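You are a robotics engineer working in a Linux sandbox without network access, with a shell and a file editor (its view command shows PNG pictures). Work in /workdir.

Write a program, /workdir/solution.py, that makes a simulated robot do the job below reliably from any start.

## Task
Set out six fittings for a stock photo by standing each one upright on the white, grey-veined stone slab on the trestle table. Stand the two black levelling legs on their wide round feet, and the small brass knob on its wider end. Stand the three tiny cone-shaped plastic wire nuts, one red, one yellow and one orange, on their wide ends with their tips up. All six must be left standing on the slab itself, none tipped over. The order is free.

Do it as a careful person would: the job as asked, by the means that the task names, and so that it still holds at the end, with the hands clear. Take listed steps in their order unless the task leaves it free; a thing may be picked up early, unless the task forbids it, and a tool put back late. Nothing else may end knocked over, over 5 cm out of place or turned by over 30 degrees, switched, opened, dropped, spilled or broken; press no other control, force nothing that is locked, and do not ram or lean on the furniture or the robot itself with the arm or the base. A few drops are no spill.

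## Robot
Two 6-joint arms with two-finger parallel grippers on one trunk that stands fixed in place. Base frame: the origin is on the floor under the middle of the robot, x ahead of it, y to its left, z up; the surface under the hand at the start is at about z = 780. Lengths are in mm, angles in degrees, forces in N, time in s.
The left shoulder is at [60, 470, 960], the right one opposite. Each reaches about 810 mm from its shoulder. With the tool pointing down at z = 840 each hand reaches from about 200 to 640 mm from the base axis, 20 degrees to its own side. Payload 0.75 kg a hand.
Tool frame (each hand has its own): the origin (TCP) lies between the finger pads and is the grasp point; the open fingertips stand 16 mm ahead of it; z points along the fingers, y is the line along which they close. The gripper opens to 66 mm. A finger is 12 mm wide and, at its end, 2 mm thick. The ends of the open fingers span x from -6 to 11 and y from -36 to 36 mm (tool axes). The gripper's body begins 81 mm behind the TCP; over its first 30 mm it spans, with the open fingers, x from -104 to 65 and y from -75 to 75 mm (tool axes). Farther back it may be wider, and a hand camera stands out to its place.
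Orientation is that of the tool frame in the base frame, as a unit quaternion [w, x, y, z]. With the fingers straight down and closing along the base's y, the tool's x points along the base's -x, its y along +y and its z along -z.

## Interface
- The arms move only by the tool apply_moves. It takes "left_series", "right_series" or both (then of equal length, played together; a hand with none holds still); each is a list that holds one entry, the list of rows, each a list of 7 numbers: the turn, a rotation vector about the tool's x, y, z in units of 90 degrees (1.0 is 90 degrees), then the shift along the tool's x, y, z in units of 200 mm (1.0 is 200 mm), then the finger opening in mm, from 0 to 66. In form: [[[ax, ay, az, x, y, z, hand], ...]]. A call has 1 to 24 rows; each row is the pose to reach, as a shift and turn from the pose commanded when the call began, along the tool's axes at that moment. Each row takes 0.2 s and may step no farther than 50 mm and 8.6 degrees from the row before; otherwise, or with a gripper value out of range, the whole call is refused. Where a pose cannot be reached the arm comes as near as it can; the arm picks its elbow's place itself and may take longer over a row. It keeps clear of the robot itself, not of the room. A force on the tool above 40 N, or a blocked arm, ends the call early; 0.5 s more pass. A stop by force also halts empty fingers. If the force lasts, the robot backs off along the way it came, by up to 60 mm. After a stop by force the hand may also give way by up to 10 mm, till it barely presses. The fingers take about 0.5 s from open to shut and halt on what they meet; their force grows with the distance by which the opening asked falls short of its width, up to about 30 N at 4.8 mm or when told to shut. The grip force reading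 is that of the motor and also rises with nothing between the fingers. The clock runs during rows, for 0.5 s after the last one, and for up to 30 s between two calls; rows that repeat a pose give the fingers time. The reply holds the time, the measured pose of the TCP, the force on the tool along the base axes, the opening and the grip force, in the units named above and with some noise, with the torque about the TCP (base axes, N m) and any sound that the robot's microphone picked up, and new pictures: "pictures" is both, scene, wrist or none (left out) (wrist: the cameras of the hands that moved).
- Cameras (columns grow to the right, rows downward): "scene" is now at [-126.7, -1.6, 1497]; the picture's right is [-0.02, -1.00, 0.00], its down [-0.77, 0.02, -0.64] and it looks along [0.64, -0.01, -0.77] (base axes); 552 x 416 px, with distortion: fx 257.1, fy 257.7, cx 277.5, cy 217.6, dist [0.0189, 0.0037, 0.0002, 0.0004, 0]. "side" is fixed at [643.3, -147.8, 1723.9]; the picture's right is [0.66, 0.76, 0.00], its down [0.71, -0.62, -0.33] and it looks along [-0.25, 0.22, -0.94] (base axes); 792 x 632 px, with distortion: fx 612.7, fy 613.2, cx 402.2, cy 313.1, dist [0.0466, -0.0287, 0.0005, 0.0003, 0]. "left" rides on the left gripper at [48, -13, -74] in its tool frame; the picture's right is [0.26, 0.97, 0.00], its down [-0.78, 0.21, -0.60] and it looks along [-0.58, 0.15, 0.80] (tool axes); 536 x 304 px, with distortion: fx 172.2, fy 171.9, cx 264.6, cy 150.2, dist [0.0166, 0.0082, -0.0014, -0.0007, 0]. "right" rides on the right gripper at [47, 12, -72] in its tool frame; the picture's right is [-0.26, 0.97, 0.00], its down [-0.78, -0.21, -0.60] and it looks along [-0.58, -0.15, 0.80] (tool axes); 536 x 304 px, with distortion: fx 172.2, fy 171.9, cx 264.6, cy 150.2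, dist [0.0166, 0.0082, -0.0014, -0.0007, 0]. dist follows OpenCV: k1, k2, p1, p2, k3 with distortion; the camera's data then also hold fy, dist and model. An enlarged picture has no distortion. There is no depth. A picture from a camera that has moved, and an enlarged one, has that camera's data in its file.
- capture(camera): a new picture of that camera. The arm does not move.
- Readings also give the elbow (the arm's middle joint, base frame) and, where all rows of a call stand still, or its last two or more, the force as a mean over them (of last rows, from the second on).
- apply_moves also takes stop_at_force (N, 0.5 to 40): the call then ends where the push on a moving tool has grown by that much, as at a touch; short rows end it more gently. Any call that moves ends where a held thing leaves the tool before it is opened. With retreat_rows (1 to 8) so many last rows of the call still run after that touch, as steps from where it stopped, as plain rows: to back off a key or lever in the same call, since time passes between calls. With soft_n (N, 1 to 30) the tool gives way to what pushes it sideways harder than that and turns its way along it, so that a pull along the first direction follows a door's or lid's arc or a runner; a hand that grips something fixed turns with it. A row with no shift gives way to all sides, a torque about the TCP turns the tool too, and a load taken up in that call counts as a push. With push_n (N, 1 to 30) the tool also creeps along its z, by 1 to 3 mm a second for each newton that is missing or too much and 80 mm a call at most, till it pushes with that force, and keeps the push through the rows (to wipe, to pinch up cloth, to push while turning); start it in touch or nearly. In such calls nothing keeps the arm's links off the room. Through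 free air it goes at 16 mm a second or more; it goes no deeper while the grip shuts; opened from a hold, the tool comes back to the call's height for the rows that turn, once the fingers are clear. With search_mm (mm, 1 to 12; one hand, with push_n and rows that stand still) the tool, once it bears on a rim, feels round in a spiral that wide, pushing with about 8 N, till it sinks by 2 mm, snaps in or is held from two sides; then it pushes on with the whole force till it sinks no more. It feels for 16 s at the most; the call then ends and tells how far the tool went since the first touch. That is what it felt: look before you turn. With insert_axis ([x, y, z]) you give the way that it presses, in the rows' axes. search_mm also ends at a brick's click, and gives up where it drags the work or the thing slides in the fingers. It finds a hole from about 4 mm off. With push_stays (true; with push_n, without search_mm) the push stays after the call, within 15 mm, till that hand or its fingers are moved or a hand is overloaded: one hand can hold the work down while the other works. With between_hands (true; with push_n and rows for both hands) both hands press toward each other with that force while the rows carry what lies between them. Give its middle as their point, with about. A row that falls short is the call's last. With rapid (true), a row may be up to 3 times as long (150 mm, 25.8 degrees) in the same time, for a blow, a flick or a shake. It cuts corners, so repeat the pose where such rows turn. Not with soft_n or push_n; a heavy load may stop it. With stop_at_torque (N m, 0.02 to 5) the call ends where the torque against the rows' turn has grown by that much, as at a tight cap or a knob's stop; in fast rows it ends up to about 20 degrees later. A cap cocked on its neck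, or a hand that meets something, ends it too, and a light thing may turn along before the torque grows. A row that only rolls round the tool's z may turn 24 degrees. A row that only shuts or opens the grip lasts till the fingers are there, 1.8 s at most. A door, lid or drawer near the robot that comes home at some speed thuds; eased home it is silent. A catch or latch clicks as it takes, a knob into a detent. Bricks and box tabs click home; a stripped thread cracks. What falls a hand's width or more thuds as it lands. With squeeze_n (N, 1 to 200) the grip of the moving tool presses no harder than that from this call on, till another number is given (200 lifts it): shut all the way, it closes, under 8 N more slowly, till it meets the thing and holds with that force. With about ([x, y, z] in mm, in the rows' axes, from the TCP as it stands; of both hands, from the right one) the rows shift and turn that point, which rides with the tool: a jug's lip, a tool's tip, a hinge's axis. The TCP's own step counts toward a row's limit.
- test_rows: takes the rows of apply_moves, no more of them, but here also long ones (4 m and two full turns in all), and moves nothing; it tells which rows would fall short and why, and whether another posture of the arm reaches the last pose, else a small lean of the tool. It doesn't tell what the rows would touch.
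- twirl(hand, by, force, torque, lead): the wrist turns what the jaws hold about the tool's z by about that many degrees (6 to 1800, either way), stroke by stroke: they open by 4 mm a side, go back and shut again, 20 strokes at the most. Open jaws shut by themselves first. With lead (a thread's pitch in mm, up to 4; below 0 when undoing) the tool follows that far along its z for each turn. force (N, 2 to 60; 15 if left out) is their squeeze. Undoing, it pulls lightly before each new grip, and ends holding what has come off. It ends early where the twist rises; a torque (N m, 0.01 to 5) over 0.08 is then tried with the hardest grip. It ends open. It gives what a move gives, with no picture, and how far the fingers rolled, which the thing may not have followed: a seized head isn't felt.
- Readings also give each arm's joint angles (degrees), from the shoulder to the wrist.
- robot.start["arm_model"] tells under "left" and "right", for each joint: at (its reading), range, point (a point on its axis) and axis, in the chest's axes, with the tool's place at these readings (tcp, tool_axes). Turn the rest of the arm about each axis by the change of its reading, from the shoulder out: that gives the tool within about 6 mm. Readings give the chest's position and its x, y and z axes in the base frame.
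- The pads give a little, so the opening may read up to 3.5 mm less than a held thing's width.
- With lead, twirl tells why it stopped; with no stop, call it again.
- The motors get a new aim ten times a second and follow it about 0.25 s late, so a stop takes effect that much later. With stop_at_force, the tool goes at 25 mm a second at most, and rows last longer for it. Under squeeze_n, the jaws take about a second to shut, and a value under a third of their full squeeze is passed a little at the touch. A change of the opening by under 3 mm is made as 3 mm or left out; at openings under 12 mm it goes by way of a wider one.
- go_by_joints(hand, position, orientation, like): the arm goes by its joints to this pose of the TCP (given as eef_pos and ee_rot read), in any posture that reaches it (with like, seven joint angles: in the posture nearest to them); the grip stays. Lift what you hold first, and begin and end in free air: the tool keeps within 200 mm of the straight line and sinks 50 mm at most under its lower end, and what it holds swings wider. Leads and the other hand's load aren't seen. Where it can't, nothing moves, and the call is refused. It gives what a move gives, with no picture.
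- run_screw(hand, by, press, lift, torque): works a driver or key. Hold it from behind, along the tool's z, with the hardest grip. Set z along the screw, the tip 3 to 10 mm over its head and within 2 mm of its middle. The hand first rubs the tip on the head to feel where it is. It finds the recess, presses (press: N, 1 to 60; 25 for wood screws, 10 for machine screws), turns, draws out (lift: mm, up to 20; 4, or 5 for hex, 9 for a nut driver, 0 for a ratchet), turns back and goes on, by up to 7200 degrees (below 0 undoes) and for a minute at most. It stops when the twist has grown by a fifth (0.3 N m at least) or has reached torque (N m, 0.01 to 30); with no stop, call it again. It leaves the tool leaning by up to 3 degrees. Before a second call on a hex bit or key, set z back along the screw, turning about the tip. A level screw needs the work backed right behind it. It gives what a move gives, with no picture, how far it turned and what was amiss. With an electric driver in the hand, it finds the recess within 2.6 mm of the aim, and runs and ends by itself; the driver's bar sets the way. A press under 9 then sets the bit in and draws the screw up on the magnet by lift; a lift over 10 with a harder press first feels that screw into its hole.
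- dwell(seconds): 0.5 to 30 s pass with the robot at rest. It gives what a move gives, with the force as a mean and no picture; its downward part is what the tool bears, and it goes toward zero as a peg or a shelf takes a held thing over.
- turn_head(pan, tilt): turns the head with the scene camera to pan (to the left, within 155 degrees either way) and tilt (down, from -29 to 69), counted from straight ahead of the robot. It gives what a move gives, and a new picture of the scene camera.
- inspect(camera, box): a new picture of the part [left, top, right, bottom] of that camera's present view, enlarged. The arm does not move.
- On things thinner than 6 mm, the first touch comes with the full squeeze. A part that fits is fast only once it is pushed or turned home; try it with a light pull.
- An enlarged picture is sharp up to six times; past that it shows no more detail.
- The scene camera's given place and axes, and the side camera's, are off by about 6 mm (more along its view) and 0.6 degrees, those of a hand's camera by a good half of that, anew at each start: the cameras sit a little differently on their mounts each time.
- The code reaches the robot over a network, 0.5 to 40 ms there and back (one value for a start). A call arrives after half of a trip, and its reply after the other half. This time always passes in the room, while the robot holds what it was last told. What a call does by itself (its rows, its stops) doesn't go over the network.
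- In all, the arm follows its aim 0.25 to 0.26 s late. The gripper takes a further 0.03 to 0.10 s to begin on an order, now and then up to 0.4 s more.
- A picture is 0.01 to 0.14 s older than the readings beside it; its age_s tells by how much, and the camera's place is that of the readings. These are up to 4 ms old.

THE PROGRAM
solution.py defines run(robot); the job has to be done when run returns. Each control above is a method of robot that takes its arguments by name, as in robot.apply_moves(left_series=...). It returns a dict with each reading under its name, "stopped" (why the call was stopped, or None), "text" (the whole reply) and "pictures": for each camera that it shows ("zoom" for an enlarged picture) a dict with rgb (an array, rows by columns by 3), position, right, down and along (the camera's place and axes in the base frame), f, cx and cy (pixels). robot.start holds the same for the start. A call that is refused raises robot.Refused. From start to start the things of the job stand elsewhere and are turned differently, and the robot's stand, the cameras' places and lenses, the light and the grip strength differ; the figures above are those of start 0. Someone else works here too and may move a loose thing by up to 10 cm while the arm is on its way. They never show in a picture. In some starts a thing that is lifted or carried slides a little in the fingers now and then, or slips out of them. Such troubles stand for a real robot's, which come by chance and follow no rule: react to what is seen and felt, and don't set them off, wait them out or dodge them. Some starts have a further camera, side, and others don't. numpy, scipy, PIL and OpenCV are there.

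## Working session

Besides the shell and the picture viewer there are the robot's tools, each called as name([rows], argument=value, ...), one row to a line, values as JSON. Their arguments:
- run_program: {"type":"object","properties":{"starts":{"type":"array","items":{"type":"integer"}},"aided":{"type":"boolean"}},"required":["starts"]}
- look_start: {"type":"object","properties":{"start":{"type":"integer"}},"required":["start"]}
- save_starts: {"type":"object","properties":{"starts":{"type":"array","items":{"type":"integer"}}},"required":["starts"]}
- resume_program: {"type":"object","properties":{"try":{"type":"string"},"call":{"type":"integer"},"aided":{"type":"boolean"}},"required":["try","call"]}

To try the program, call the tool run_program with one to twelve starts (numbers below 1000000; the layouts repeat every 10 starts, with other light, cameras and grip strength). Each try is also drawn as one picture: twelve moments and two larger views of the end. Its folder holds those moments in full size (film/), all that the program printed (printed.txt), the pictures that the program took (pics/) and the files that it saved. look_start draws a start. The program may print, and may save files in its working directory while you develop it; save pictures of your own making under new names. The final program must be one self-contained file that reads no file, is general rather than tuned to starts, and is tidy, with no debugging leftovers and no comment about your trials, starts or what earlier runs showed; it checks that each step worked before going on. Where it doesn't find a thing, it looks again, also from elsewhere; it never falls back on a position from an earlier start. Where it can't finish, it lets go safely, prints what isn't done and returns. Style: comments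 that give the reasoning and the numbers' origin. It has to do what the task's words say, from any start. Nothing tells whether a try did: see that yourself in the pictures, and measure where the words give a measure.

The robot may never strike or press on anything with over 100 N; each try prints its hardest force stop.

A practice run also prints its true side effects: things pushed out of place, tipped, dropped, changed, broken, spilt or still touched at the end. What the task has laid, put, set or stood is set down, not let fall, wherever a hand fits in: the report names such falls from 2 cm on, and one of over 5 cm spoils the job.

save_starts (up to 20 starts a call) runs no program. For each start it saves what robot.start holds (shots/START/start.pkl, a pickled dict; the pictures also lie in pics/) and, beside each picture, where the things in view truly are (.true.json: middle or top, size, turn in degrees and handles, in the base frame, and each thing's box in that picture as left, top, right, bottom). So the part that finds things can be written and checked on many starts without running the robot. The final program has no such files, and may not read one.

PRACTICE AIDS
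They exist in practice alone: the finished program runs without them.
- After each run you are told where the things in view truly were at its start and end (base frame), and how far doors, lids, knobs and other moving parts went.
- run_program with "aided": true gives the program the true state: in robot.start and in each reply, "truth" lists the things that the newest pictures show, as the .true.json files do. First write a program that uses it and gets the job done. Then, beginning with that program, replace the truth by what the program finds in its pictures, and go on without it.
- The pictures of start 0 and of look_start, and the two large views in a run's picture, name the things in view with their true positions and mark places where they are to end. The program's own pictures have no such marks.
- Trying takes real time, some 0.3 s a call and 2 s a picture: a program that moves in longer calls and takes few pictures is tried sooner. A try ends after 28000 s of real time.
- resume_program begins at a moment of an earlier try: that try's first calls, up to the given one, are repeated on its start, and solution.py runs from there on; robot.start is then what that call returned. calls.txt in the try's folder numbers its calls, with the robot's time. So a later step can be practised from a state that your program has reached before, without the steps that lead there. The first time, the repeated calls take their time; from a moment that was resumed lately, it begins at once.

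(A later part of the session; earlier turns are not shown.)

run_program(starts=[0,1,2,3,4,5,6,7,8,9], aided=true)

```text
start 0: the program ran to its end; ended at 283 s after 273 calls; force stops 0; side effects: none; picture: runs/009_start0/film.png
truly, at the start (base frame, mm): levelling leg middle [432.0, 266.0, 825.0], turned 84.0 degrees; quartz sample slab middle [613.0, 82.0, 790.0], turned -83.0 degrees; levelling leg middle [638.0, 380.0, 825.0], turned -98.0 degrees; brass cabinet knob middle [525.0, -192.0, 794.0], turned -102.0 degrees; red wire nut middle [463.0, 133.0, 792.0], turned 146.0 degrees; yellow wire nut middle [435.0, 20.0, 792.0], turned -162.0 degrees; orange wire nut middle [427.0, -58.0, 792.0], turned 23.0 degrees; magazine slide middle [390.0, 569.0, 816.0], slid to 0.0 (shut 0.0, open 125.0); safety nose middle [519.0, 536.0, 810.0], slid to -0.0 (shut 0.0, open 6.0); strip of brads middle [419.0, 570.0, 810.0], turned 90.0 degrees; magazine catch middle [324.0, 581.0, 816.0], turned to -0.0 degrees (shut 0.0, open 90.0); nailer magazine middle [410.0, 569.0, 795.0], slid to -0.0 (shut 0.0, open 0.0)
truly, at the end (base frame, mm): levelling leg middle [584.0, 107.0, 845.0], turned 84.0 degrees; quartz sample slab middle [613.0, 82.0, 790.0], turned -83.0 degrees; levelling leg middle [640.0, 209.0, 845.0], turned -114.0 degrees; brass cabinet knob middle [581.0, -43.0, 814.0], turned -74.0 degrees; red wire nut middle [532.0, 217.0, 812.0], turned 152.0 degrees; yellow wire nut middle [553.0, 173.0, 812.0], turned 149.0 degrees; orange wire nut middle [550.0, 25.0, 812.0], turned 48.0 degrees; magazine slide middle [390.0, 569.0, 816.0], slid to 0.0 (shut 0.0, open 125.0); strip of brads middle [419.0, 570.0, 810.0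], turned 90.0 degrees; magazine catch middle [324.0, 581.0, 816.0], turned to -0.0 degrees (shut 0.0, open 90.0); air hose coupler middle [348.0, 700.0, 854.0], turned -90.0 degrees; air coupler lock sleeve middle [348.0, 700.0, 853.0], turned to 0.0 degrees (shut 0.0, open 60.0); safety nose middle [519.0, 536.0, 810.0], slid to -0.0 (shut 0.0, open 6.0); nailer magazine middle [410.0, 569.0, 795.0], slid to -0.0 (shut 0.0, open 0.0); nailer trigger middle [466.0, 660.0, 809.0], slid to -0.0 (shut 0.0, open 6.0); brad nailer middle [439.0, 638.0, 808.0], turned -90.0 degrees
truly, parts that move: magazine slide slides from 0 (shut) to 125 (open) mm: 0 at the start, 0 to 0 on the way, 0 at the end; safety nose slides from 0 (shut) to 6 (open) mm: -0 at the start, -0 to -0 on the way, -0 at the end; magazine catch turns from 0 (shut) to 90 (open) degrees: -0 at the start, -0 to -0 on the way, -0 at the end; nailer magazine slides from 0 (shut) to 0 (open) mm: -0 at the start, -0 to -0 on the way, -0 at the end; air coupler lock sleeve turns from 0 (shut) to 60 (open) degrees: 0 at the start, 0 to 0 on the way, 0 at the end; nailer trigger slides from 0 (shut) to 6 (open) mm: -0 at the start, -0 to -0 on the way, -0 at the end; orbit sander battery latch turns from 0 (shut) to 22 (open) degrees: 0 at the start, 0 to 0 on the way, 0 at the end; orbit sander switch turns from -25 (shut) to 25 (open) degrees: -25 at the start, -25 to -25 on the way, -25 at the end

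start 1: the program ran to its end; ended at 336 s after 312 calls; force stops 0; side effects: none; picture: runs/009_start1/film.png
truly, at the start (base frame, mm): levelling leg middle [341.0, 26.0, 825.0], turned -173.0 degrees; quartz sample slab middle [577.0, 62.0, 790.0], turned 89.0 degrees; levelling leg middle [369.0, 323.0, 825.0], turned 177.0 degrees; brass cabinet knob middle [436.0, -55.0, 794.0], turned 159.0 degrees; red wire nut middle [418.0, 73.0, 792.0], turned 20.0 degrees; yellow wire nut middle [340.0, -115.0, 792.0], turned -130.0 degrees; orange wire nut middle [384.0, -179.0, 792.0], turned -46.0 degrees; magazine slide middle [390.0, 519.0, 816.0], slid to 0.0 (shut 0.0, open 125.0); magazine catch middle [324.0, 531.0, 816.0], turned to -0.0 degrees (shut 0.0, open 90.0); nailer magazine middle [409.0, 519.0, 795.0], slid to -0.0 (shut 0.0, open 0.0); spare strip of brads middle [634.0, 350.0, 782.0], turned -180.0 degrees
truly, at the end (base frame, mm): levelling leg middle [622.0, 114.0, 845.0], turned -152.0 degrees; quartz sample slab middle [577.0, 62.0, 790.0], turned 89.0 degrees; levelling leg middle [552.0, 173.0, 845.0], turned 159.0 degrees; brass cabinet knob middle [538.0, 7.0, 814.0], turned 158.0 degrees; red wire nut middle [517.0, 88.0, 812.0], turned -40.0 degrees; yellow wire nut middle [523.0, -66.0, 812.0], turned -140.0 degrees; orange wire nut middle [619.0, -69.0, 812.0], turned -140.0 degrees; air hose coupler middle [348.0, 650.0, 854.0], turned -90.0 degrees; air coupler lock sleeve middle [348.0, 650.0, 853.0], turned to 0.0 degrees (shut 0.0, open 60.0); magazine slide middle [390.0, 519.0, 816.0], slid to 0.0 (shut 0.0, open 125.0); magazine catch middle [324.0, 531.0, 816.0], turned to -0.0 degrees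 (shut 0.0, open 90.0); nailer trigger middle [466.0, 610.0, 809.0], slid to -0.0 (shut 0.0, open 6.0); nailer magazine middle [409.0, 519.0, 795.0], slid to -0.0 (shut 0.0, open 0.0); brad nailer middle [439.0, 588.0, 808.0], turned -90.0 degrees; spare strip of brads middle [634.0, 350.0, 782.0], turned -180.0 degrees
truly, parts that move: magazine slide slides from 0 (shut) to 125 (open) mm: 0 at the start, 0 to 0 on the way, 0 at the end; magazine catch turns from 0 (shut) to 90 (open) degrees: -0 at the start, -0 to -0 on the way, -0 at the end; nailer magazine slides from 0 (shut) to 0 (open) mm: -0 at the start, -0 to -0 on the way, -0 at the end; air coupler lock sleeve turns from 0 (shut) to 60 (open) degrees: 0 at the start, 0 to 0 on the way, 0 at the end; nailer trigger slides from 0 (shut) to 6 (open) mm: -0 at the start, -0 to -0 on the way, -0 at the end; safety nose slides from 0 (shut) to 6 (open) mm: -0 at the start, -0 to -0 on the way, -0 at the end; orbit sander battery latch turns from 0 (shut) to 22 (open) degrees: 0 at the start, 0 to 0 on the way, 0 at the end
stopped in row 4 (left hand): the held thing left the tool; the commanded pose is now the measured one

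start 2: the program ran to its end; ended at 349 s after 329 calls; force stops 0; side effects: none; picture: runs/009_start2/film.png
truly, at the start (base frame, mm): levelling leg middle [359.0, 257.0, 825.0], turned 26.0 degrees; quartz sample slab middle [640.0, 60.0, 790.0], turned 90.0 degrees; levelling leg middle [422.0, 356.0, 825.0], turned -153.0 degrees; brass cabinet knob middle [457.0, -225.0, 794.0], turned -100.0 degrees; red wire nut middle [513.0, 195.0, 792.0], turned 48.0 degrees; yellow wire nut middle [555.0, -193.0, 792.0], turned 138.0 degrees; orange wire nut middle [335.0, -53.0, 792.0], turned -56.0 degrees
truly, at the end (base frame, mm): levelling leg middle [595.0, 42.0, 845.0], turned -67.0 degrees; quartz sample slab middle [640.0, 60.0, 790.0], turned 90.0 degrees; levelling leg middle [612.0, 152.0, 845.0], turned 175.0 degrees; brass cabinet knob middle [595.0, -32.0, 814.0], turned 177.0 degrees; red wire nut middle [573.0, 203.0, 812.0], turned -6.0 degrees; yellow wire nut middle [574.0, -84.0, 812.0], turned -144.0 degrees; orange wire nut middle [560.0, 97.0, 812.0], turned -36.0 degrees; magazine slide middle [389.0, 619.0, 816.0], slid to 0.0 (shut 0.0, open 125.0); strip of brads middle [419.0, 620.0, 810.0], turned 90.0 degrees; safety nose middle [519.0, 586.0, 810.0], slid to -0.0 (shut 0.0, open 6.0); magazine catch middle [324.0, 631.0, 816.0], turned to -0.0 degrees (shut 0.0, open 90.0); nailer magazine middle [409.0, 619.0, 795.0], slid to -0.0 (shut 0.0, open 0.0); air hose coupler middle [348.0, 750.0, 854.0], turned -90.0 degrees; air coupler lock sleeve middle [348.0, 750.0, 853.0], turned to 0.0 degrees (shut 0.0, open 60.0); nailer trigger middle [466.0, 710.0, 809.0], slid to -0.0 (shut 0.0, open 6.0);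 brad nailer middle [439.0, 688.0, 808.0], turned -90.0 degrees
truly, parts that move: magazine slide slides from 0 (shut) to 125 (open) mm: 0 at the start, 0 to 0 on the way, 0 at the end; safety nose slides from 0 (shut) to 6 (open) mm: -0 at the start, -0 to -0 on the way, -0 at the end; magazine catch turns from 0 (shut) to 90 (open) degrees: -0 at the start, -0 to -0 on the way, -0 at the end; nailer magazine slides from 0 (shut) to 0 (open) mm: -0 at the start, -0 to -0 on the way, -0 at the end; air coupler lock sleeve turns from 0 (shut) to 60 (open) degrees: 0 at the start, 0 to 0 on the way, 0 at the end; nailer trigger slides from 0 (shut) to 6 (open) mm: -0 at the start, -0 to -0 on the way, -0 at the end; orbit sander battery latch turns from 0 (shut) to 22 (open) degrees: 0 at the start, 0 to 0 on the way, 0 at the end; orbit sander switch turns from -25 (shut) to 25 (open) degrees: -25 at the start, -25 to -25 on the way, -25 at the end
the orange wire nut is no longer before the fingers
stopped in row 4 (left hand): the held thing left the tool; the commanded pose is now the measured one
the orange wire nut is not where it was

start 3: the program ran to its end; ended at 398 s after 373 calls; force stops 0; side effects: none; picture: runs/009_start3/film.png
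truly, at the start (base frame, mm): levelling leg middle [434.0, 77.0, 825.0], turned 59.0 degrees; quartz sample slab middle [663.0, 97.0, 790.0], turned 92.0 degrees; levelling leg middle [419.0, 275.0, 825.0], turned 160.0 degrees; brass cabinet knob middle [563.0, -219.0, 794.0], turned 3.0 degrees; red wire nut middle [325.0, 38.0, 792.0], turned -16.0 degrees; yellow wire nut middle [438.0, -120.0, 792.0], turned 13.0 degrees; orange wire nut middle [324.0, -103.0, 792.0], turned -116.0 degrees; safety nose middle [519.0, 536.0, 810.0], slid to -0.0 (shut 0.0, open 6.0); spare strip of brads middle [700.0, 350.0, 782.0], turned -180.0 degrees; magazine slide middle [390.0, 569.0, 816.0], slid to 0.0 (shut 0.0, open 125.0); strip of brads middle [419.0, 570.0, 810.0], turned 90.0 degrees; nailer magazine middle [409.0, 569.0, 795.0], slid to -0.0 (shut 0.0, open 0.0); magazine catch middle [324.0, 581.0, 816.0], turned to -0.0 degrees (shut 0.0, open 90.0)
truly, at the end (base frame, mm): levelling leg middle [631.0, 126.0, 845.0], turned 66.0 degrees; quartz sample slab middle [663.0, 97.0, 790.0], turned 92.0 degrees; levelling leg middle [677.0, 220.0, 845.0], turned 78.0 degrees; brass cabinet knob middle [606.0, -44.0, 814.0], turned 12.0 degrees; red wire nut middle [590.0, 237.0, 812.0], turned 21.0 degrees; yellow wire nut middle [611.0, 39.0, 812.0], turned 63.0 degrees; orange wire nut middle [591.0, 191.0, 812.0], turned -29.0 degrees; magazine slide middle [390.0, 569.0, 816.0], slid to 0.0 (shut 0.0, open 125.0); strip of brads middle [419.0, 570.0, 810.0], turned 90.0 degrees; magazine catch middle [324.0, 581.0, 816.0], turned to -0.0 degrees (shut 0.0, open 90.0); air hose coupler middle [348.0, 700.0, 854.0], turned -90.0 degrees; air coupler lock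 sleeve middle [348.0, 700.0, 853.0], turned to 0.0 degrees (shut 0.0, open 60.0); safety nose middle [519.0, 536.0, 810.0], slid to -0.0 (shut 0.0, open 6.0); nailer magazine middle [409.0, 569.0, 795.0], slid to -0.0 (shut 0.0, open 0.0); nailer trigger middle [466.0, 660.0, 809.0], slid to -0.0 (shut 0.0, open 6.0); brad nailer middle [439.0, 638.0, 808.0], turned -90.0 degrees
truly, parts that move: safety nose slides from 0 (shut) to 6 (open) mm: -0 at the start, -0 to -0 on the way, -0 at the end; magazine slide slides from 0 (shut) to 125 (open) mm: 0 at the start, 0 to 0 on the way, 0 at the end; nailer magazine slides from 0 (shut) to 0 (open) mm: -0 at the start, -0 to -0 on the way, -0 at the end; magazine catch turns from 0 (shut) to 90 (open) degrees: -0 at the start, -0 to -0 on the way, -0 at the end; air coupler lock sleeve turns from 0 (shut) to 60 (open) degrees: 0 at the start, 0 to 0 on the way, 0 at the end; nailer trigger slides from 0 (shut) to 6 (open) mm: -0 at the start, -0 to -0 on the way, -0 at the end; orbit sander battery latch turns from 0 (shut) to 22 (open) degrees: 0 at the start, 0 to 0 on the way, 0 at the end; orbit sander switch turns from -25 (shut) to 25 (open) degrees: -25 at the start, -25 to -25 on the way, -25 at the end
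the brass knob is no longer before the fingers
the orange wire nut is not where it was
stopped in row 5 (left hand): the held thing left the tool; the commanded pose is now the measured one
the brass knob is no longer before the fingers
stopped in row 3 (left hand): the held thing left the tool; the commanded pose is now the measured one

start 4: the program ran to its end; ended at 302 s after 285 calls; force stops 0; side effects: none; picture: runs/009_start4/film.png
truly, at the start (base frame, mm): levelling leg middle [419.0, 132.0, 825.0], turned -33.0 degrees; quartz sample slab middle [659.0, 84.0, 790.0], turned -93.0 degrees; levelling leg middle [504.0, 330.0, 825.0], turned 114.0 degrees; brass cabinet knob middle [589.0, -171.0, 794.0], turned 78.0 degrees; red wire nut middle [488.0, 143.0, 792.0], turned -61.0 degrees; yellow wire nut middle [386.0, -124.0, 792.0], turned -54.0 degrees; orange wire nut middle [409.0, -17.0, 792.0], turned -171.0 degrees
truly, at the end (base frame, mm): levelling leg middle [635.0, 149.0, 845.0], turned -10.0 degrees; quartz sample slab middle [659.0, 84.0, 790.0], turned -93.0 degrees; levelling leg middle [614.0, 43.0, 845.0], turned -176.0 degrees; brass cabinet knob middle [610.0, -54.0, 814.0], turned 105.0 degrees; red wire nut middle [604.0, 231.0, 812.0], turned -22.0 degrees; yellow wire nut middle [682.0, 212.0, 812.0], turned -39.0 degrees; orange wire nut middle [581.0, 97.0, 812.0], turned 144.0 degrees; magazine slide middle [439.0, 619.0, 816.0], slid to 0.0 (shut 0.0, open 125.0); magazine catch middle [374.0, 631.0, 816.0], turned to -0.0 degrees (shut 0.0, open 90.0); strip of brads middle [469.0, 620.0, 810.0], turned 90.0 degrees; nailer magazine middle [459.0, 619.0, 795.0], slid to -0.0 (shut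 0.0, open 0.0); air hose coupler middle [398.0, 750.0, 854.0], turned -90.0 degrees; air coupler lock sleeve middle [398.0, 750.0, 853.0], turned to 0.0 degrees (shut 0.0, open 60.0); safety nose middle [569.0, 586.0, 810.0], slid to -0.0 (shut 0.0, open 6.0); nailer trigger middle [516.0, 710.0, 809.0], slid to -0.0 (shut 0.0, open 6.0); brad nailer middle [489.0, 688.0, 808.0], turned -90.0 degrees
truly, parts that move: magazine slide slides from 0 (shut) to 125 (open) mm: 0 at the start, 0 to 0 on the way, 0 at the end; magazine catch turns from 0 (shut) to 90 (open) degrees: -0 at the start, -0 to -0 on the way, -0 at the end; nailer magazine slides from 0 (shut) to 0 (open) mm: -0 at the start, -0 to -0 on the way, -0 at the end; air coupler lock sleeve turns from 0 (shut) to 60 (open) degrees: 0 at the start, 0 to 0 on the way, 0 at the end; safety nose slides from 0 (shut) to 6 (open) mm: -0 at the start, -0 to -0 on the way, -0 at the end; nailer trigger slides from 0 (shut) to 6 (open) mm: -0 at the start, -0 to -0 on the way, -0 at the end; orbit sander battery latch turns from 0 (shut) to 22 (open) degrees: 0 at the start, 0 to 0 on the way, 0 at the end
the orange wire nut is not where it was

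start 5: the program ran to its end; ended at 405 s after 336 calls; force stops 0; side effects: none; picture: runs/009_start5/film.png
truly, at the start (base frame, mm): levelling leg middle [493.0, 318.0, 825.0], turned 101.0 degrees; quartz sample slab middle [640.0, 182.0, 790.0], turned 90.0 degrees; levelling leg middle [349.0, 380.0, 825.0], turned 102.0 degrees; brass cabinet knob middle [505.0, -103.0, 794.0], turned -12.0 degrees; red wire nut middle [369.0, 233.0, 792.0], turned -111.0 degrees; yellow wire nut middle [356.0, 26.0, 792.0], turned -132.0 degrees; orange wire nut middle [311.0, 62.0, 792.0], turned -49.0 degrees; magazine slide middle [390.0, 619.0, 816.0], slid to 0.0 (shut 0.0, open 125.0); magazine catch middle [324.0, 631.0, 816.0], turned to -0.0 degrees (shut 0.0, open 90.0); nailer magazine middle [410.0, 619.0, 795.0], slid to -0.0 (shut 0.0, open 0.0); safety nose middle [519.0, 586.0, 810.0], slid to -0.0 (shut 0.0, open 6.0)
truly, at the end (base frame, mm): levelling leg middle [614.0, 216.0, 845.0], turned 96.0 degrees; quartz sample slab middle [640.0, 182.0, 790.0], turned 90.0 degrees; levelling leg middle [598.0, 310.0, 845.0], turned 105.0 degrees; brass cabinet knob middle [567.0, 23.0, 814.0], turned -74.0 degrees; red wire nut middle [592.0, 103.0, 812.0], turned -35.0 degrees; yellow wire nut middle [638.0, 55.0, 812.0], turned -43.0 degrees; orange wire nut middle [577.0, 149.0, 812.0], turned -34.0 degrees; magazine slide middle [390.0, 619.0, 816.0], slid to 0.0 (shut 0.0, open 125.0); safety nose middle [519.0, 586.0, 810.0], slid to -0.0 (shut 0.0, open 6.0); magazine catch middle [324.0, 631.0, 816.0], turned to -0.0 degrees (shut 0.0, open 90.0); nailer magazine middle [410.0, 619.0, 795.0], slid to -0.0 (shut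 0.0, open 0.0); air hose coupler middle [348.0, 750.0, 854.0], turned -90.0 degrees; air coupler lock sleeve middle [348.0, 750.0, 853.0], turned to 0.0 degrees (shut 0.0, open 60.0); nailer trigger middle [466.0, 710.0, 809.0], slid to -0.0 (shut 0.0, open 6.0); brad nailer middle [439.0, 688.0, 808.0], turned -90.0 degrees; spare strip of brads middle [700.0, 482.0, 782.0], turned -180.0 degrees
truly, parts that move: magazine slide slides from 0 (shut) to 125 (open) mm: 0 at the start, 0 to 0 on the way, 0 at the end; magazine catch turns from 0 (shut) to 90 (open) degrees: -0 at the start, -0 to -0 on the way, -0 at the end; nailer magazine slides from 0 (shut) to 0 (open) mm: -0 at the start, -0 to -0 on the way, -0 at the end; safety nose slides from 0 (shut) to 6 (open) mm: -0 at the start, -0 to -0 on the way, -0 at the end; air coupler lock sleeve turns from 0 (shut) to 60 (open) degrees: 0 at the start, 0 to 0 on the way, 0 at the end; nailer trigger slides from 0 (shut) to 6 (open) mm: -0 at the start, -0 to -0 on the way, -0 at the end; orbit sander battery latch turns from 0 (shut) to 22 (open) degrees: 0 at the start, 0 to 0 on the way, 0 at the end
stopped in row 5 (left hand): the held thing left the tool; the commanded pose is now the measured one
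the brass knob is no longer before the fingers
the orange wire nut is not where it was
the yellow wire nut is not where it was

start 6: the program ran to its end; ended at 311 s after 303 calls; force stops 0; side effects: none; picture: runs/009_start6/film.png
truly, at the start (base frame, mm): levelling leg middle [438.0, 57.0, 825.0], turned -155.0 degrees; quartz sample slab middle [640.0, 64.0, 790.0], turned 90.0 degrees; levelling leg middle [421.0, 347.0, 825.0], turned 160.0 degrees; brass cabinet knob middle [645.0, -202.0, 794.0], turned -70.0 degrees; red wire nut middle [470.0, -62.0, 792.0], turned -30.0 degrees; yellow wire nut middle [393.0, -181.0, 792.0], turned -48.0 degrees; orange wire nut middle [504.0, -12.0, 792.0], turned 12.0 degrees
truly, at the end (base frame, mm): levelling leg middle [593.0, 64.0, 845.0], turned -161.0 degrees; quartz sample slab middle [640.0, 64.0, 790.0], turned 90.0 degrees; levelling leg middle [615.0, 173.0, 845.0], turned 145.0 degrees; brass cabinet knob middle [582.0, -21.0, 814.0], turned -43.0 degrees; red wire nut middle [558.0, 115.0, 812.0], turned -34.0 degrees; yellow wire nut middle [590.0, -68.0, 812.0], turned -140.0 degrees; orange wire nut middle [561.0, 220.0, 812.0], turned -25.0 degrees; magazine slide middle [390.0, 619.0, 816.0], slid to 0.0 (shut 0.0, open 125.0); strip of brads middle [419.0, 620.0, 810.0], turned 90.0 degrees; magazine catch middle [324.0, 631.0, 816.0], turned to -0.0 degrees (shut 0.0, open 90.0); safety nose middle [519.0, 586.0, 810.0], slid to -0.0 (shut 0.0, open 6.0); nailer magazine middle [410.0, 619.0, 795.0], slid to -0.0 (shut 0.0, open 0.0); air hose coupler middle [348.0, 750.0, 854.0], turned -90.0 degrees; air coupler lock sleeve middle [348.0, 750.0, 853.0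], turned to 0.0 degrees (shut 0.0, open 60.0); nailer trigger middle [466.0, 710.0, 809.0], slid to -0.0 (shut 0.0, open 6.0); brad nailer middle [439.0, 688.0, 808.0], turned -90.0 degrees
truly, parts that move: magazine slide slides from 0 (shut) to 125 (open) mm: 0 at the start, 0 to 0 on the way, 0 at the end; safety nose slides from 0 (shut) to 6 (open) mm: -0 at the start, -0 to -0 on the way, -0 at the end; magazine catch turns from 0 (shut) to 90 (open) degrees: -0 at the start, -0 to -0 on the way, -0 at the end; nailer magazine slides from 0 (shut) to 0 (open) mm: -0 at the start, -0 to -0 on the way, -0 at the end; air coupler lock sleeve turns from 0 (shut) to 60 (open) degrees: 0 at the start, 0 to 0 on the way, 0 at the end; nailer trigger slides from 0 (shut) to 6 (open) mm: -0 at the start, -0 to -0 on the way, -0 at the end; orbit sander battery latch turns from 0 (shut) to 22 (open) degrees: 0 at the start, 0 to 0 on the way, 0 at the end; orbit sander switch turns from -25 (shut) to 25 (open) degrees: -25 at the start, -25 to -25 on the way, -25 at the end
the red wire nut is not where it was
the brass knob is no longer before the fingers

start 7: the program ran to its end; ended at 306 s after 285 calls; force stops 0; side effects: none; picture: runs/009_start7/film.png
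truly, at the start (base frame, mm): levelling leg middle [372.0, 230.0, 825.0], turned 49.0 degrees; quartz sample slab middle [588.0, 97.0, 790.0], turned 85.0 degrees; levelling leg middle [438.0, 455.0, 825.0], turned 107.0 degrees; brass cabinet knob middle [554.0, -188.0, 794.0], turned 157.0 degrees; red wire nut middle [422.0, 120.0, 792.0], turned 16.0 degrees; yellow wire nut middle [449.0, -143.0, 792.0], turned 28.0 degrees; orange wire nut middle [324.0, 71.0, 792.0], turned -176.0 degrees; magazine slide middle [390.0, 569.0, 816.0], slid to 0.0 (shut 0.0, open 125.0); safety nose middle [519.0, 536.0, 810.0], slid to -0.0 (shut 0.0, open 6.0); magazine catch middle [324.0, 581.0, 816.0], turned to -0.0 degrees (shut 0.0, open 90.0); nailer magazine middle [409.0, 569.0, 795.0], slid to -0.0 (shut 0.0, open 0.0); spare strip of brads middle [652.0, 400.0, 782.0], turned -180.0 degrees
truly, at the end (base frame, mm): levelling leg middle [569.0, 211.0, 845.0], turned 49.0 degrees; quartz sample slab middle [588.0, 97.0, 790.0], turned 85.0 degrees; levelling leg middle [564.0, 96.0, 845.0], turned 64.0 degrees; brass cabinet knob middle [613.0, -43.0, 814.0], turned -122.0 degrees; red wire nut middle [519.0, 33.0, 812.0], turned -24.0 degrees; yellow wire nut middle [527.0, -29.0, 812.0], turned 42.0 degrees; orange wire nut middle [581.0, 63.0, 812.0], turned 131.0 degrees; magazine slide middle [390.0, 569.0, 816.0], slid to 0.0 (shut 0.0, open 125.0); magazine catch middle [324.0, 581.0, 816.0], turned to -0.0 degrees (shut 0.0, open 90.0); air hose coupler middle [348.0, 700.0, 854.0], turned -90.0 degrees; air coupler lock sleeve middle [348.0, 700.0, 853.0], turned to 0.0 degrees (shut 0.0, open 60.0); safety nose middle [519.0, 536.0, 810.0], slid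 to -0.0 (shut 0.0, open 6.0); nailer magazine middle [409.0, 569.0, 795.0], slid to -0.0 (shut 0.0, open 0.0); nailer trigger middle [466.0, 660.0, 809.0], slid to -0.0 (shut 0.0, open 6.0); brad nailer middle [439.0, 638.0, 808.0], turned -90.0 degrees; spare strip of brads middle [652.0, 400.0, 782.0], turned -180.0 degrees
truly, parts that move: magazine slide slides from 0 (shut) to 125 (open) mm: 0 at the start, 0 to 0 on the way, 0 at the end; safety nose slides from 0 (shut) to 6 (open) mm: -0 at the start, -0 to -0 on the way, -0 at the end; magazine catch turns from 0 (shut) to 90 (open) degrees: -0 at the start, -0 to -0 on the way, -0 at the end; nailer magazine slides from 0 (shut) to 0 (open) mm: -0 at the start, -0 to -0 on the way, -0 at the end; air coupler lock sleeve turns from 0 (shut) to 60 (open) degrees: 0 at the start, 0 to 0 on the way, 0 at the end; nailer trigger slides from 0 (shut) to 6 (open) mm: -0 at the start, -0 to -0 on the way, -0 at the end; orbit sander battery latch turns from 0 (shut) to 22 (open) degrees: 0 at the start, 0 to 0 on the way, 0 at the end; orbit sander switch turns from -25 (shut) to 25 (open) degrees: -25 at the start, -25 to -25 on the way, -25 at the end
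the orange wire nut is not where it was

start 8: the program ran to its end; ended at 304 s after 288 calls; force stops 0; side effects: none; picture: runs/009_start8/film.png
truly, at the start (base frame, mm): levelling leg middle [366.0, 64.0, 825.0], turned 76.0 degrees; quartz sample slab middle [661.0, -86.0, 790.0], turned 84.0 degrees; levelling leg middle [476.0, 187.0, 825.0], turned -98.0 degrees; brass cabinet knob middle [536.0, -375.0, 794.0], turned -108.0 degrees; red wire nut middle [469.0, -261.0, 792.0], turned 137.0 degrees; yellow wire nut middle [490.0, -359.0, 792.0], turned 148.0 degrees; orange wire nut middle [345.0, -185.0, 792.0], turned 163.0 degrees
truly, at the end (base frame, mm): levelling leg middle [628.0, -132.0, 845.0], turned 46.0 degrees; quartz sample slab middle [661.0, -86.0, 790.0], turned 84.0 degrees; levelling leg middle [626.0, 40.0, 845.0], turned 179.0 degrees; brass cabinet knob middle [671.0, -211.0, 814.0], turned 0.0 degrees; red wire nut middle [599.0, -193.0, 812.0], turned -152.0 degrees; yellow wire nut middle [581.0, -223.0, 812.0], turned -154.0 degrees; orange wire nut middle [618.0, -188.0, 812.0], turned -152.0 degrees; air hose coupler middle [348.0, 550.0, 854.0], turned -90.0 degrees; air coupler lock sleeve middle [348.0, 550.0, 853.0], turned to 0.0 degrees (shut 0.0, open 60.0); nailer trigger middle [466.0, 510.0, 809.0], slid to -0.0 (shut 0.0, open 6.0); brad nailer middle [439.0, 488.0, 808.0], turned -90.0 degrees; magazine slide middle [390.0, 419.0, 816.0], slid to 0.0 (shut 0.0, open 125.0); strip of brads middle [419.0, 420.0, 810.0], turned 90.0 degrees; magazine catch middle [324.0, 431.0, 816.0], turned to -0.0 degrees (shut 0.0, open 90.0); nailer magazine middle [410.0, 419.0, 795.0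], slid to -0.0 (shut 0.0, open 0.0)
truly, parts that move: air coupler lock sleeve turns from 0 (shut) to 60 (open) degrees: 0 at the start, 0 to 0 on the way, 0 at the end; nailer trigger slides from 0 (shut) to 6 (open) mm: -0 at the start, -0 to -0 on the way, -0 at the end; magazine slide slides from 0 (shut) to 125 (open) mm: 0 at the start, 0 to 0 on the way, 0 at the end; magazine catch turns from 0 (shut) to 90 (open) degrees: -0 at the start, -0 to -0 on the way, -0 at the end; nailer magazine slides from 0 (shut) to 0 (open) mm: -0 at the start, -0 to -0 on the way, -0 at the end; safety nose slides from 0 (shut) to 6 (open) mm: -0 at the start, -0 to -0 on the way, -0 at the end; orbit sander battery latch turns from 0 (shut) to 22 (open) degrees: 0 at the start, 0 to 0 on the way, 0 at the end; orbit sander switch turns from -25 (shut) to 25 (open) degrees: -25 at the start, -25 to -25 on the way, -25 at the end
the orange wire nut is not where it was

start 9: the program ran to its end; ended at 412 s after 380 calls; force stops 0; side effects: none; picture: runs/009_start9/film.png
truly, at the start (base frame, mm): levelling leg middle [410.0, 333.0, 825.0], turned 145.0 degrees; quartz sample slab middle [573.0, 150.0, 790.0], turned 90.0 degrees; levelling leg middle [336.0, 485.0, 825.0], turned 174.0 degrees; brass cabinet knob middle [404.0, -115.0, 794.0], turned 179.0 degrees; red wire nut middle [325.0, 176.0, 792.0], turned -108.0 degrees; yellow wire nut middle [438.0, -20.0, 792.0], turned 74.0 degrees; orange wire nut middle [356.0, -90.0, 792.0], turned -83.0 degrees; spare strip of brads middle [633.0, 450.0, 782.0], turned -180.0 degrees; safety nose middle [519.0, 586.0, 810.0], slid to -0.0 (shut 0.0, open 6.0); magazine slide middle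 [390.0, 619.0, 816.0], slid to 0.0 (shut 0.0, open 125.0); strip of brads middle [419.0, 620.0, 810.0], turned 90.0 degrees; nailer magazine middle [410.0, 619.0, 795.0], slid to -0.0 (shut 0.0, open 0.0); magazine catch middle [324.0, 631.0, 816.0], turned to -0.0 degrees (shut 0.0, open 90.0); nailer trigger middle [466.0, 710.0, 809.0], slid to -0.0 (shut 0.0, open 6.0)
truly, at the end (base frame, mm): levelling leg middle [582.0, 240.0, 845.0], turned 172.0 degrees; quartz sample slab middle [573.0, 150.0, 790.0], turned 90.0 degrees; levelling leg middle [526.0, 137.0, 845.0], turned 122.0 degrees; brass cabinet knob middle [404.0, -115.0, 794.0], turned 179.0 degrees; red wire nut middle [511.0, 292.0, 812.0], turned -65.0 degrees; yellow wire nut middle [510.0, 4.0, 812.0], turned 48.0 degrees; orange wire nut middle [507.0, 69.0, 812.0], turned -40.0 degrees; magazine slide middle [390.0, 619.0, 816.0], slid to 0.0 (shut 0.0, open 125.0); strip of brads middle [419.0, 620.0, 810.0], turned 90.0 degrees; safety nose middle [519.0, 586.0, 810.0], slid to -0.0 (shut 0.0, open 6.0); magazine catch middle [324.0, 631.0, 816.0], turned to -0.0 degrees (shut 0.0, open 90.0); nailer magazine middle [410.0, 619.0, 795.0], slid to -0.0 (shut 0.0, open 0.0); air hose coupler middle [348.0, 750.0, 854.0], turned -90.0 degrees; air coupler lock sleeve middle [348.0, 750.0, 853.0], turned to 0.0 degrees (shut 0.0, open 60.0); nailer trigger middle [466.0, 710.0, 809.0], slid to -0.0 (shut 0.0, open 6.0); brad nailer middle [439.0, 688.0, 808.0], turned -90.0 degrees
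truly, parts that move: safety nose slides from 0 (shut) to 6 (open) mm: -0 at the start, -0 to -0 on the way, -0 at the end; magazine slide slides from 0 (shut) to 125 (open) mm: 0 at the start, 0 to 0 on the way, 0 at the end; nailer magazine slides from 0 (shut) to 0 (open) mm: -0 at the start, -0 to -0 on the way, -0 at the end; magazine catch turns from 0 (shut) to 90 (open) degrees: -0 at the start, -0 to -0 on the way, -0 at the end; nailer trigger slides from 0 (shut) to 6 (open) mm: -0 at the start, -0 to -0 on the way, -0 at the end; air coupler lock sleeve turns from 0 (shut) to 60 (open) degrees: 0 at the start, 0 to 0 on the way, 0 at the end; orbit sander battery latch turns from 0 (shut) to 22 (open) degrees: 0 at the start, 0 to 0 on the way, 0 at the end; orbit sander switch turns from -25 (shut) to 25 (open) degrees: -25 at the start, -25 to -25 on the way, -25 at the end
the levelling leg is not where it was
the brass knob is no longer before the fingers
the levelling leg is not where it was
the orange wire nut is not where it was
the brass knob is no longer before the fingers
the brass knob is not where it was
the brass knob is no longer before the fingers
the brass knob is not where it was
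the brass knob is not where it was
the brass knob is not where it was
the brass knob is no longer before the fingers
the brass knob is no longer before the fingers
```

```bash
cd /workdir && cat > dev/around.sh <<'EOF'
# sh dev/around.sh RUN [before] : the log lines before each printed setback
for d in runs/$1*; do echo "== $d"; grep -B${2:-3} -E "PRINT|STOPPED|SOUND" $d/log.txt | cut -c1-${3:-190}; done
EOF
sh dev/around.sh 009_start[1-8] 3
```

```text
== runs/009_start1
[83|85s]   follow [-1.0, -0.0, -0.1] 0.96 miss [-0.7, -1.4, 17.7] z 778.2 wing 69
[85|87s]   follow [-0.5, 0.1, 0.1] 0.92 miss [-0.5, -0.5, -0.7] z 778.3 wing 69
[86|90s]   fingers 0 -> 9.9 13.3
[87|92s] STOPPED stopped in row 4 (left hand): the held thing left the tool; the commanded pose is now the measured one
[87|92s] PRINT stopped in row 4 (left hand): the held thing left the tool; the commanded pose is now the measured one
== runs/009_start2
[209|222s]   fingers 38 -> 38.8 0.0
[210|222s]   again [7.6, 8.1, 2.0] 0.92 tilt 1.3 TRUE [335.0, -53.0, 792.0] yaw -56.0 tilt 0 z [780.0, 804.0]
[210|222s] MOVE orange wire nut right lean 45/45 from [348.0, -35.0] to [663.0, -72.0, 800.0] q [40.0, 46.0, 79.0, 48.0, 69.0, -121.0] [33.0, 56.0, 57.0, 0.0, 21.0, -1.0] way 3
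[212|226s] PRINT the orange wire nut is no longer before the fingers
--
[275|291s]   follow [0.6, -0.4, -0.0] 0.84 miss [-1.3, 0.7, 0.8] z 780.8 wing 87
[277|292s]   follow [-0.0, -0.1, 0.1] 0.84 miss [-0.4, -0.4, 1.2] z 780.8 wing 86
[278|295s]   fingers 0 -> 8.4 20.3
[279|297s] STOPPED stopped in row 4 (left hand): the held thing left the tool; the commanded pose is now the measured one
[279|297s] PRINT stopped in row 4 (left hand): the held thing left the tool; the commanded pose is now the measured one
--
[315|339s]   hold w 10.4 0.65 grip [-0.5, -0.5, -0.1] tilt 1.4 low 801.4 F [3.4, -2.7, -0.3] TRUE [560.0, 97.0, 812.0] yaw -36.0 tilt 0 z [800.0, 824.0]
[316|341s]   fingers 15 -> 15.2 0.1
[317|342s]   fingers 38 -> 38.2 0.1
[320|347s] PRINT the orange wire nut is not where it was
== runs/009_start3
[120|121s]   fingers 42 -> 42.0 0.0
[121|121s]   again [4.2, 9.2, 6.4] 0.97 tilt 0.5 TRUE [563.0, -219.0, 794.0] yaw 3.0 tilt 0 z [780.0, 808.0]
[121|121s] MOVE brass knob right lean 45/45 from [555.0, -216.0] to [600.0, -35.0, 800.0] q [12.0, 51.0, 66.0, 48.0, 69.0, -106.0] [39.0, 54.0, 57.0, 1.0, 26.0, -1.0] way 2
[123|125s] PRINT the brass knob is no longer before the fingers
--
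[163|170s]   hold w 7.2 0.43 grip [4.4, -0.2, 8.7] tilt 4.2 low 799.2 F [9.9, -4.6, 0.3] TRUE [591.0, 191.0, 812.0] yaw -29.0 tilt 1 z [800.0, 824.0]
[164|171s]   fingers 12 -> 12.2 0.1
[165|172s]   fingers 38 -> 38.3 0.0
[168|177s] PRINT the orange wire nut is not where it was
--
[186|194s]   follow [0.4, -0.3, -0.6] 0.94 miss [-0.3, 1.5, 1.1] z 780.2 wing -65
[188|195s]   follow [0.3, -0.2, -0.0] 0.94 miss [0.3, 1.0, 1.0] z 780.2 wing -65
[189|198s]   fingers 0 -> 9.3 19.1
[190|200s] STOPPED stopped in row 5 (left hand): the held thing left the tool; the commanded pose is now the measured one
[190|200s] PRINT stopped in row 5 (left hand): the held thing left the tool; the commanded pose is now the measured one
--
[202|213s]   fingers 42 -> 42.0 0.0
[203|213s]   again [5.9, 10.9, 5.9] 0.96 tilt 0.4 TRUE [622.0, -270.0, 794.0] yaw 8.0 tilt 0 z [780.0, 808.0]
[203|213s] MOVE brass knob right lean 45/45 from [615.0, -266.0] to [600.0, -35.0, 800.0] q [7.0, 52.0, 63.0, 49.0, 62.0, -97.0] [39.0, 54.0, 57.0, 1.0, 26.0, -1.0] way 2
[205|217s] PRINT the brass knob is no longer before the fingers
--
[311|335s]   follow [0.3, -1.0, -0.2] 0.89 miss [0.8, -1.1, 1.5] z 779.8 wing -30
[313|336s]   follow [0.2, 0.2, 0.1] 0.89 miss [0.6, -0.7, 1.7] z 779.8 wing -30
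[315|337s]   follow [-0.0, -0.0, -0.0] 0.89 miss [1.7, -0.6, 1.5] z 779.8 wing -30
[316|340s] STOPPED stopped in row 3 (left hand): the held thing left the tool; the commanded pose is now the measured one
[316|340s] PRINT stopped in row 3 (left hand): the held thing left the tool; the commanded pose is now the measured one
== runs/009_start4
[271|291s]   hold w 10.4 0.56 grip [1.4, 0.3, -0.6] tilt 2.6 low 798.7 F [10.5, -9.0, -1.1] TRUE [581.0, 97.0, 812.0] yaw 144.0 tilt 0 z [800.0, 824.0]
[272|293s]   fingers 15 -> 15.3 0.1
[273|295s]   fingers 38 -> 38.5 0.2
[276|300s] PRINT the orange wire nut is not where it was
== runs/009_start5
[166|174s]   follow [1.2, 0.3, -0.6] 0.82 miss [-1.3, 1.1, 16.1] z 781.7 wing -78
[168|175s]   follow [0.4, -0.2, 0.0] 0.81 miss [-0.7, 0.3, -0.4] z 781.7 wing -79
[169|178s]   fingers 0 -> 10.1 13.5
[170|180s] STOPPED stopped in row 5 (left hand): the held thing left the tool; the commanded pose is now the measured one
[170|180s] PRINT stopped in row 5 (left hand): the held thing left the tool; the commanded pose is now the measured one
--
[183|204s]   again [1.3, -0.5, 3.0] 0.89 tilt 0.5 TRUE [505.0, -103.0, 794.0] yaw -12.0 tilt 0 z [780.0, 808.0]
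[183|204s] MOVE brass knob left lean 45/45 from [509.0, -108.0] to [634.0, 39.0, 800.0] q [52.0, 60.0, 51.0, 3.0, 22.0, -5.0] [36.0, 55.0, 57.0, 5.0, 21.0, -7.0] way 2
[185|208s]   follow [-0.7, -1.7, 0.8] 0.81 miss [-0.5, -2.6, 51.4] z 783.7 wing -37
[187|211s] PRINT the brass knob is no longer before the fingers
--
[266|330s]   hold w 10.4 0.10 grip [-1.0, -0.4, 4.9] tilt 14.9 low 796.8 F [-3.5, 2.4, -0.2] TRUE [576.0, 149.0, 814.0] yaw -34.0 tilt 0 z [802.0, 826.0]
[267|331s]   fingers 15 -> 15.3 0.0
[268|332s]   fingers 38 -> 38.5 0.1
[271|337s] PRINT the orange wire nut is not where it was
[280|339s] SURVEY slab [641.0, 177.0] lev*(614,212)0.94 lev*(598,305)0.93 yel(357,21)0.92 red*(592,99)0.88 bra*(568,18)0.85 ora*(576,145)0.65
[282|349s]   fingers 38 -> 38.5 0.1
[283|349s]   again [-17.9, -4.8, -8.2] 0.93 tilt 0.4 TRUE [356.0, 26.0, 792.0] yaw -132.0 tilt 0 z [780.0, 804.0]
[285|353s] PRINT the yellow wire nut is not where it was
== runs/009_start6
[144|149s]   again [-0.7, -0.5, 0.8] 0.94 tilt 0.2 TRUE [590.0, -68.0, 812.0] yaw -140.0 tilt 0 z [800.0, 824.0]
[153|150s] SURVEY slab [635.0, 60.0] ora(499,-15)0.96 lev*(611,169)0.93 lev*(590,60)0.93 red(465,-65)0.90 yel*(586,-70)0.85 bra(641,-204)0.83
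[155|159s]   fingers 38 -> 38.9 0.1
[156|159s] PRINT the red wire nut is not where it was
--
[210|216s]   fingers 42 -> 41.8 0.1
[211|216s]   again [-10.4, -0.6, -8.1] 0.96 tilt 0.8 TRUE [645.0, -202.0, 794.0] yaw -70.0 tilt 0 z [780.0, 808.0]
[211|216s] MOVE brass knob right lean 38/38 from [631.0, -205.0] to [579.0, -17.0, 800.0] q [22.0, 46.0, 77.0, 28.0, 22.0, -48.0] [43.0, 55.0, 53.0, -9.0, 34.0, 5.0] way 3
[213|220s] PRINT the brass knob is no longer before the fingers
== runs/009_start7
[143|151s]   hold w 9.5 0.17 grip [2.8, 0.1, 1.1] tilt 0.6 low 799.5 F [18.2, -12.9, 1.6] TRUE [542.0, 108.0, 812.0] yaw 144.0 tilt 1 z [800.0, 824.0]
[144|154s]   fingers 14 -> 14.5 0.2
[145|155s]   fingers 38 -> 38.5 0.0
[148|160s] PRINT the orange wire nut is not where it was
== runs/009_start8
[231|245s]   hold w 10.0 0.43 grip [-0.3, 0.6, 0.2] tilt 0.8 low 798.0 F [1.3, 0.1, -0.2] TRUE [601.0, -193.0, 812.0] yaw -153.0 tilt 1 z [800.0, 824.0]
[232|246s]   fingers 15 -> 15.0 0.0
[233|248s]   fingers 38 -> 38.1 0.1
[236|253s] PRINT the orange wire nut is not where it was
```

```bash
cd /workdir && grep -E "ALIGN|PRINT|SURVEY|MOVE" runs/009_start9/log.txt | cut -c1-170; grep -h ALIGN runs/009_*/log.txt
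```

```text
[13|5s] SURVEY slab [576.0, 140.0] lev(414,324)0.94 ora(355,-96)0.94 lev(341,476)0.93 yel(438,-27)0.91 red(327,168)0.91 bra(403,-122)0.90
[16|13s] ALIGN left [4.1, -8.2, 2.7] [-5.9, 1.9, 4.5] mount [-0.9, 2.3, 6.0] 1.0
[25|14s] SURVEY slab [576.0, 140.0] lev(414,324)0.94 lev(341,476)0.92 ora(355,-96)0.92 yel(438,-27)0.92 red(327,168)0.90 bra(403,-122)0.90
[28|23s] ALIGN right [-2.6, -1.2, 6.0] [4.2, -1.4, -1.5] mount [6.8, -2.2, 4.4] 0.99
[37|25s] SURVEY slab [576.0, 140.0] lev(414,324)0.94 ora(355,-96)0.92 lev(341,476)0.92 yel(438,-27)0.92 red(327,168)0.90 bra(403,-122)0.90
[40|36s] MOVE levelling leg left lean 8/8 from [410.0, 323.0] to [585.0, 232.0, 800.0] q [22.0, 13.0, 116.0, 1.0, 47.0, -56.0] [25.0, 45.0, 57.0, -3.0, 71.0, -24.0] way 2
[75|67s] SURVEY slab [576.0, 140.0] lev*(585,230)0.94 lev(341,476)0.92 ora(355,-96)0.92 yel(438,-27)0.91 red(327,168)0.91 bra(403,-122)0.90
[80|77s] MOVE yellow wire nut right lean 31/31 from [444.0, -31.0] to [512.0, -3.0, 800.0] q [49.0, 42.0, 83.0, -2.0, 29.0, -0.0] [46.0, 53.0, 57.0, -2.0, 44.0, -1.0] way
[116|112s] SURVEY slab [576.0, 140.0] lev*(585,230)0.93 ora(355,-96)0.92 lev(341,476)0.92 bra(403,-122)0.90 red(327,168)0.90 yel*(510,-4)0.84
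[119|121s] PRINT the levelling leg is not where it was
[128|124s] SURVEY slab [576.0, 140.0] lev*(585,230)0.93 ora(355,-96)0.93 lev(341,476)0.92 bra(403,-122)0.90 red(327,168)0.90 yel*(510,-4)0.85
[133|137s] MOVE brass knob left lean 38/38 from [418.0, -127.0] to [600.0, 93.0, 800.0] q [59.0, 57.0, 51.0, -2.0, 38.0, -4.0] [35.0, 46.0, 70.0, -5.0, 28.0, -3.0] way 3
[135|141s] PRINT the brass knob is no longer before the fingers
[145|146s] SURVEY slab [576.0, 140.0] lev*(585,230)0.94 lev(341,476)0.93 ora(355,-96)0.91 red(327,168)0.90 bra(403,-122)0.90 yel*(510,-4)0.84
[148|155s] PRINT the levelling leg is not where it was
[157|157s] SURVEY slab [576.0, 140.0] lev*(585,230)0.94 ora(355,-96)0.93 lev(341,476)0.92 bra(403,-122)0.91 red(327,168)0.90 yel*(510,-4)0.85
[160|166s] MOVE red wire nut left lean 8/8 from [333.0, 167.0] to [514.0, 283.0, 800.0] q [48.0, 24.0, 111.0, 0.0, 43.0, -45.0] [22.0, 33.0, 89.0, -0.0, 53.0, -50.0] way 
[195|199s] SURVEY slab [576.0, 140.0] lev*(585,230)0.94 lev(341,476)0.92 ora(355,-96)0.92 red*(513,282)0.90 bra(403,-122)0.90 yel*(510,-4)0.84
[200|209s] MOVE orange wire nut left lean 31/31 from [370.0, -101.0] to [513.0, 57.0, 800.0] q [62.0, 52.0, 62.0, -3.0, 39.0, -3.0] [43.0, 42.0, 78.0, -6.0, 32.0, -1.0] w
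[227|242s] PRINT the orange wire nut is not where it was
[236|244s] SURVEY slab [576.0, 140.0] lev*(585,230)0.94 lev(341,476)0.93 bra(403,-122)0.90 red*(513,282)0.90 yel*(510,-4)0.85
[239|253s] MOVE brass knob left lean 45/45 from [405.0, -131.0] to [615.0, 16.0, 800.0] q [55.0, 56.0, 55.0, 29.0, 35.0, -50.0] [39.0, 56.0, 53.0, -2.0, 28.0, -5.0] way 2
[241|257s] PRINT the brass knob is no longer before the fingers
[251|262s] SURVEY slab [576.0, 140.0] lev*(585,230)0.94 lev(341,476)0.92 bra(403,-122)0.91 red*(513,282)0.90 yel*(510,-4)0.84
[254|272s] PRINT the brass knob is not where it was
[263|276s] SURVEY slab [576.0, 140.0] lev*(585,230)0.94 lev(341,476)0.92 bra(403,-122)0.90 red*(513,282)0.89 yel*(510,-4)0.84
[266|285s] MOVE brass knob left lean 38/38 from [415.0, -127.0] to [583.0, 47.0, 800.0] q [60.0, 57.0, 51.0, -2.0, 38.0, -4.0] [39.0, 49.0, 64.0, -4.0, 31.0, -3.0] way 3
[268|289s] PRINT the brass knob is no longer before the fingers
[278|294s] SURVEY slab [576.0, 140.0] lev*(585,230)0.94 lev(341,476)0.93 red*(513,282)0.91 bra(403,-122)0.90 yel*(510,-4)0.84
[281|303s] MOVE levelling leg left lean 16/16 from [329.0, 474.0] to [533.0, 125.0, 800.0] q [-2.0, -10.0, 149.0, -3.0, 24.0, -13.0] [35.0, 42.0, 64.0, 1.0, 62.0, -26.0] 
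[320|341s] SURVEY slab [576.0, 140.0] lev*(529,128)0.94 lev*(585,230)0.93 red*(513,282)0.90 bra(403,-122)0.90 yel*(510,-4)0.83 ora*(508,60)0.63
[323|350s] PRINT the brass knob is not where it was
[332|353s] SURVEY slab [576.0, 140.0] lev*(529,128)0.94 lev*(585,230)0.93 red*(513,282)0.90 bra(403,-122)0.90 yel*(510,-4)0.84 ora*(508,60)0.62
[335|361s] PRINT the brass knob is not where it was
[344|363s] SURVEY slab [576.0, 140.0] lev*(529,128)0.94 lev*(585,230)0.93 bra(403,-122)0.91 red*(513,282)0.90 yel*(510,-4)0.84
[347|372s] PRINT the brass knob is not where it was
[356|375s] SURVEY slab [576.0, 140.0] lev*(529,128)0.94 lev*(585,230)0.93 bra(403,-122)0.90 red*(513,282)0.90 yel*(510,-4)0.85
[361|385s] MOVE brass knob left lean 45/45 from [405.0, -130.0] to [599.0, 1.0, 800.0] q [55.0, 56.0, 56.0, 29.0, 35.0, -50.0] [41.0, 56.0, 54.0, -2.0, 28.0, -5.0] way 2
[363|390s] PRINT the brass knob is no longer before the fingers
[373|395s] SURVEY slab [576.0, 140.0] lev*(529,128)0.94 lev*(585,230)0.93 bra(403,-122)0.90 red*(513,282)0.90 yel*(510,-4)0.85
[376|403s] MOVE brass knob left lean 38/38 from [421.0, -126.0] to [599.0, 32.0, 800.0] q [64.0, 59.0, 47.0, -23.0, 44.0, 31.0] [39.0, 54.0, 54.0, -4.0, 36.0, -4.0] way 2
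[378|407s] PRINT the brass knob is no longer before the fingers
[16|13s] ALIGN left [0.3, -1.6, -2.3] [0.2, 0.9, -0.3] mount [0.3, 3.1, 3.2] 1.0
[28|23s] ALIGN right [2.2, -3.7, -2.8] [-2.6, -0.6, 1.6] mount [-1.0, 2.1, -11.6] 1.0
[16|14s] ALIGN left [-2.6, -2.2, -0.2] [-1.5, 1.8, 1.3] mount [-1.1, 0.4, -6.0] 0.97
[28|24s] ALIGN right [2.3, -5.5, -2.6] [1.8, 2.4, -0.5] mount [-0.5, -2.2, 2.4] 1.0
[16|13s] ALIGN left [8.8, 6.6, -1.8] [3.4, -1.4, -1.6] mount [1.4, -4.5, -11.4] 0.92
[28|23s] ALIGN right [10.8, 9.7, -4.0] [0.2, 1.1, -0.7] mount [4.2, -7.3, -7.4] 1.0
[16|12s] ALIGN left [-5.4, -8.2, -3.1] [1.5, 0.3, 0.6] mount [-3.0, -3.2, 2.0] 0.99
[28|21s] ALIGN right [-8.0, -3.2, -2.5] [1.3, -1.1, -0.4] mount [1.6, -2.1, 5.6] 0.94
[16|12s] ALIGN left [-7.9, -2.0, -1.5] [-1.6, 0.6, 0.9] mount [-1.9, 2.0, -5.1] 0.92
[28|23s] ALIGN right [-8.9, -0.9, -3.3] [-3.4, -2.2, 4.5] mount [3.2, 0.3, 4.0] 1.0
[16|12s] ALIGN left [3.7, -7.3, -2.2] [1.4, 1.8, 1.7] mount [1.4, -2.3, 5.4] 1.0
[28|22s] ALIGN right [4.6, -5.6, -1.0] [2.7, 1.5, -0.8] mount [1.5, -5.3, 3.1] 0.99
[16|12s] ALIGN left [-7.8, -12.7, 5.9] [1.5, -4.5, -2.4] mount [1.3, 4.0, -6.9] 0.84
[28|22s] ALIGN right [1.6, -10.6, -0.6] [3.9, 3.9, -1.2] mount [-0.5, -0.9, -3.6] 1.0
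[16|13s] ALIGN left [3.0, -0.4, -2.9] [1.1, -0.8, -0.4] mount [2.5, 0.5, -1.1] 0.99
[28|22s] ALIGN right [3.3, 4.7, 0.2] [-0.0, -1.6, 1.6] mount [2.4, -1.2, 2.8] 1.0
[16|13s] ALIGN left [3.3, -2.0, 1.0] [1.2, -2.2, -1.9] mount [-0.7, -0.4, -1.2] 0.92
[28|23s] ALIGN right [3.9, 0.6, -5.1] [-1.5, 0.3, 2.1] mount [4.4, -1.7, -1.0] 0.97
[16|13s] ALIGN left [4.1, -8.2, 2.7] [-5.9, 1.9, 4.5] mount [-0.9, 2.3, 6.0] 1.0
[28|23s] ALIGN right [-2.6, -1.2, 6.0] [4.2, -1.4, -1.5] mount [6.8, -2.2, 4.4] 0.99
```

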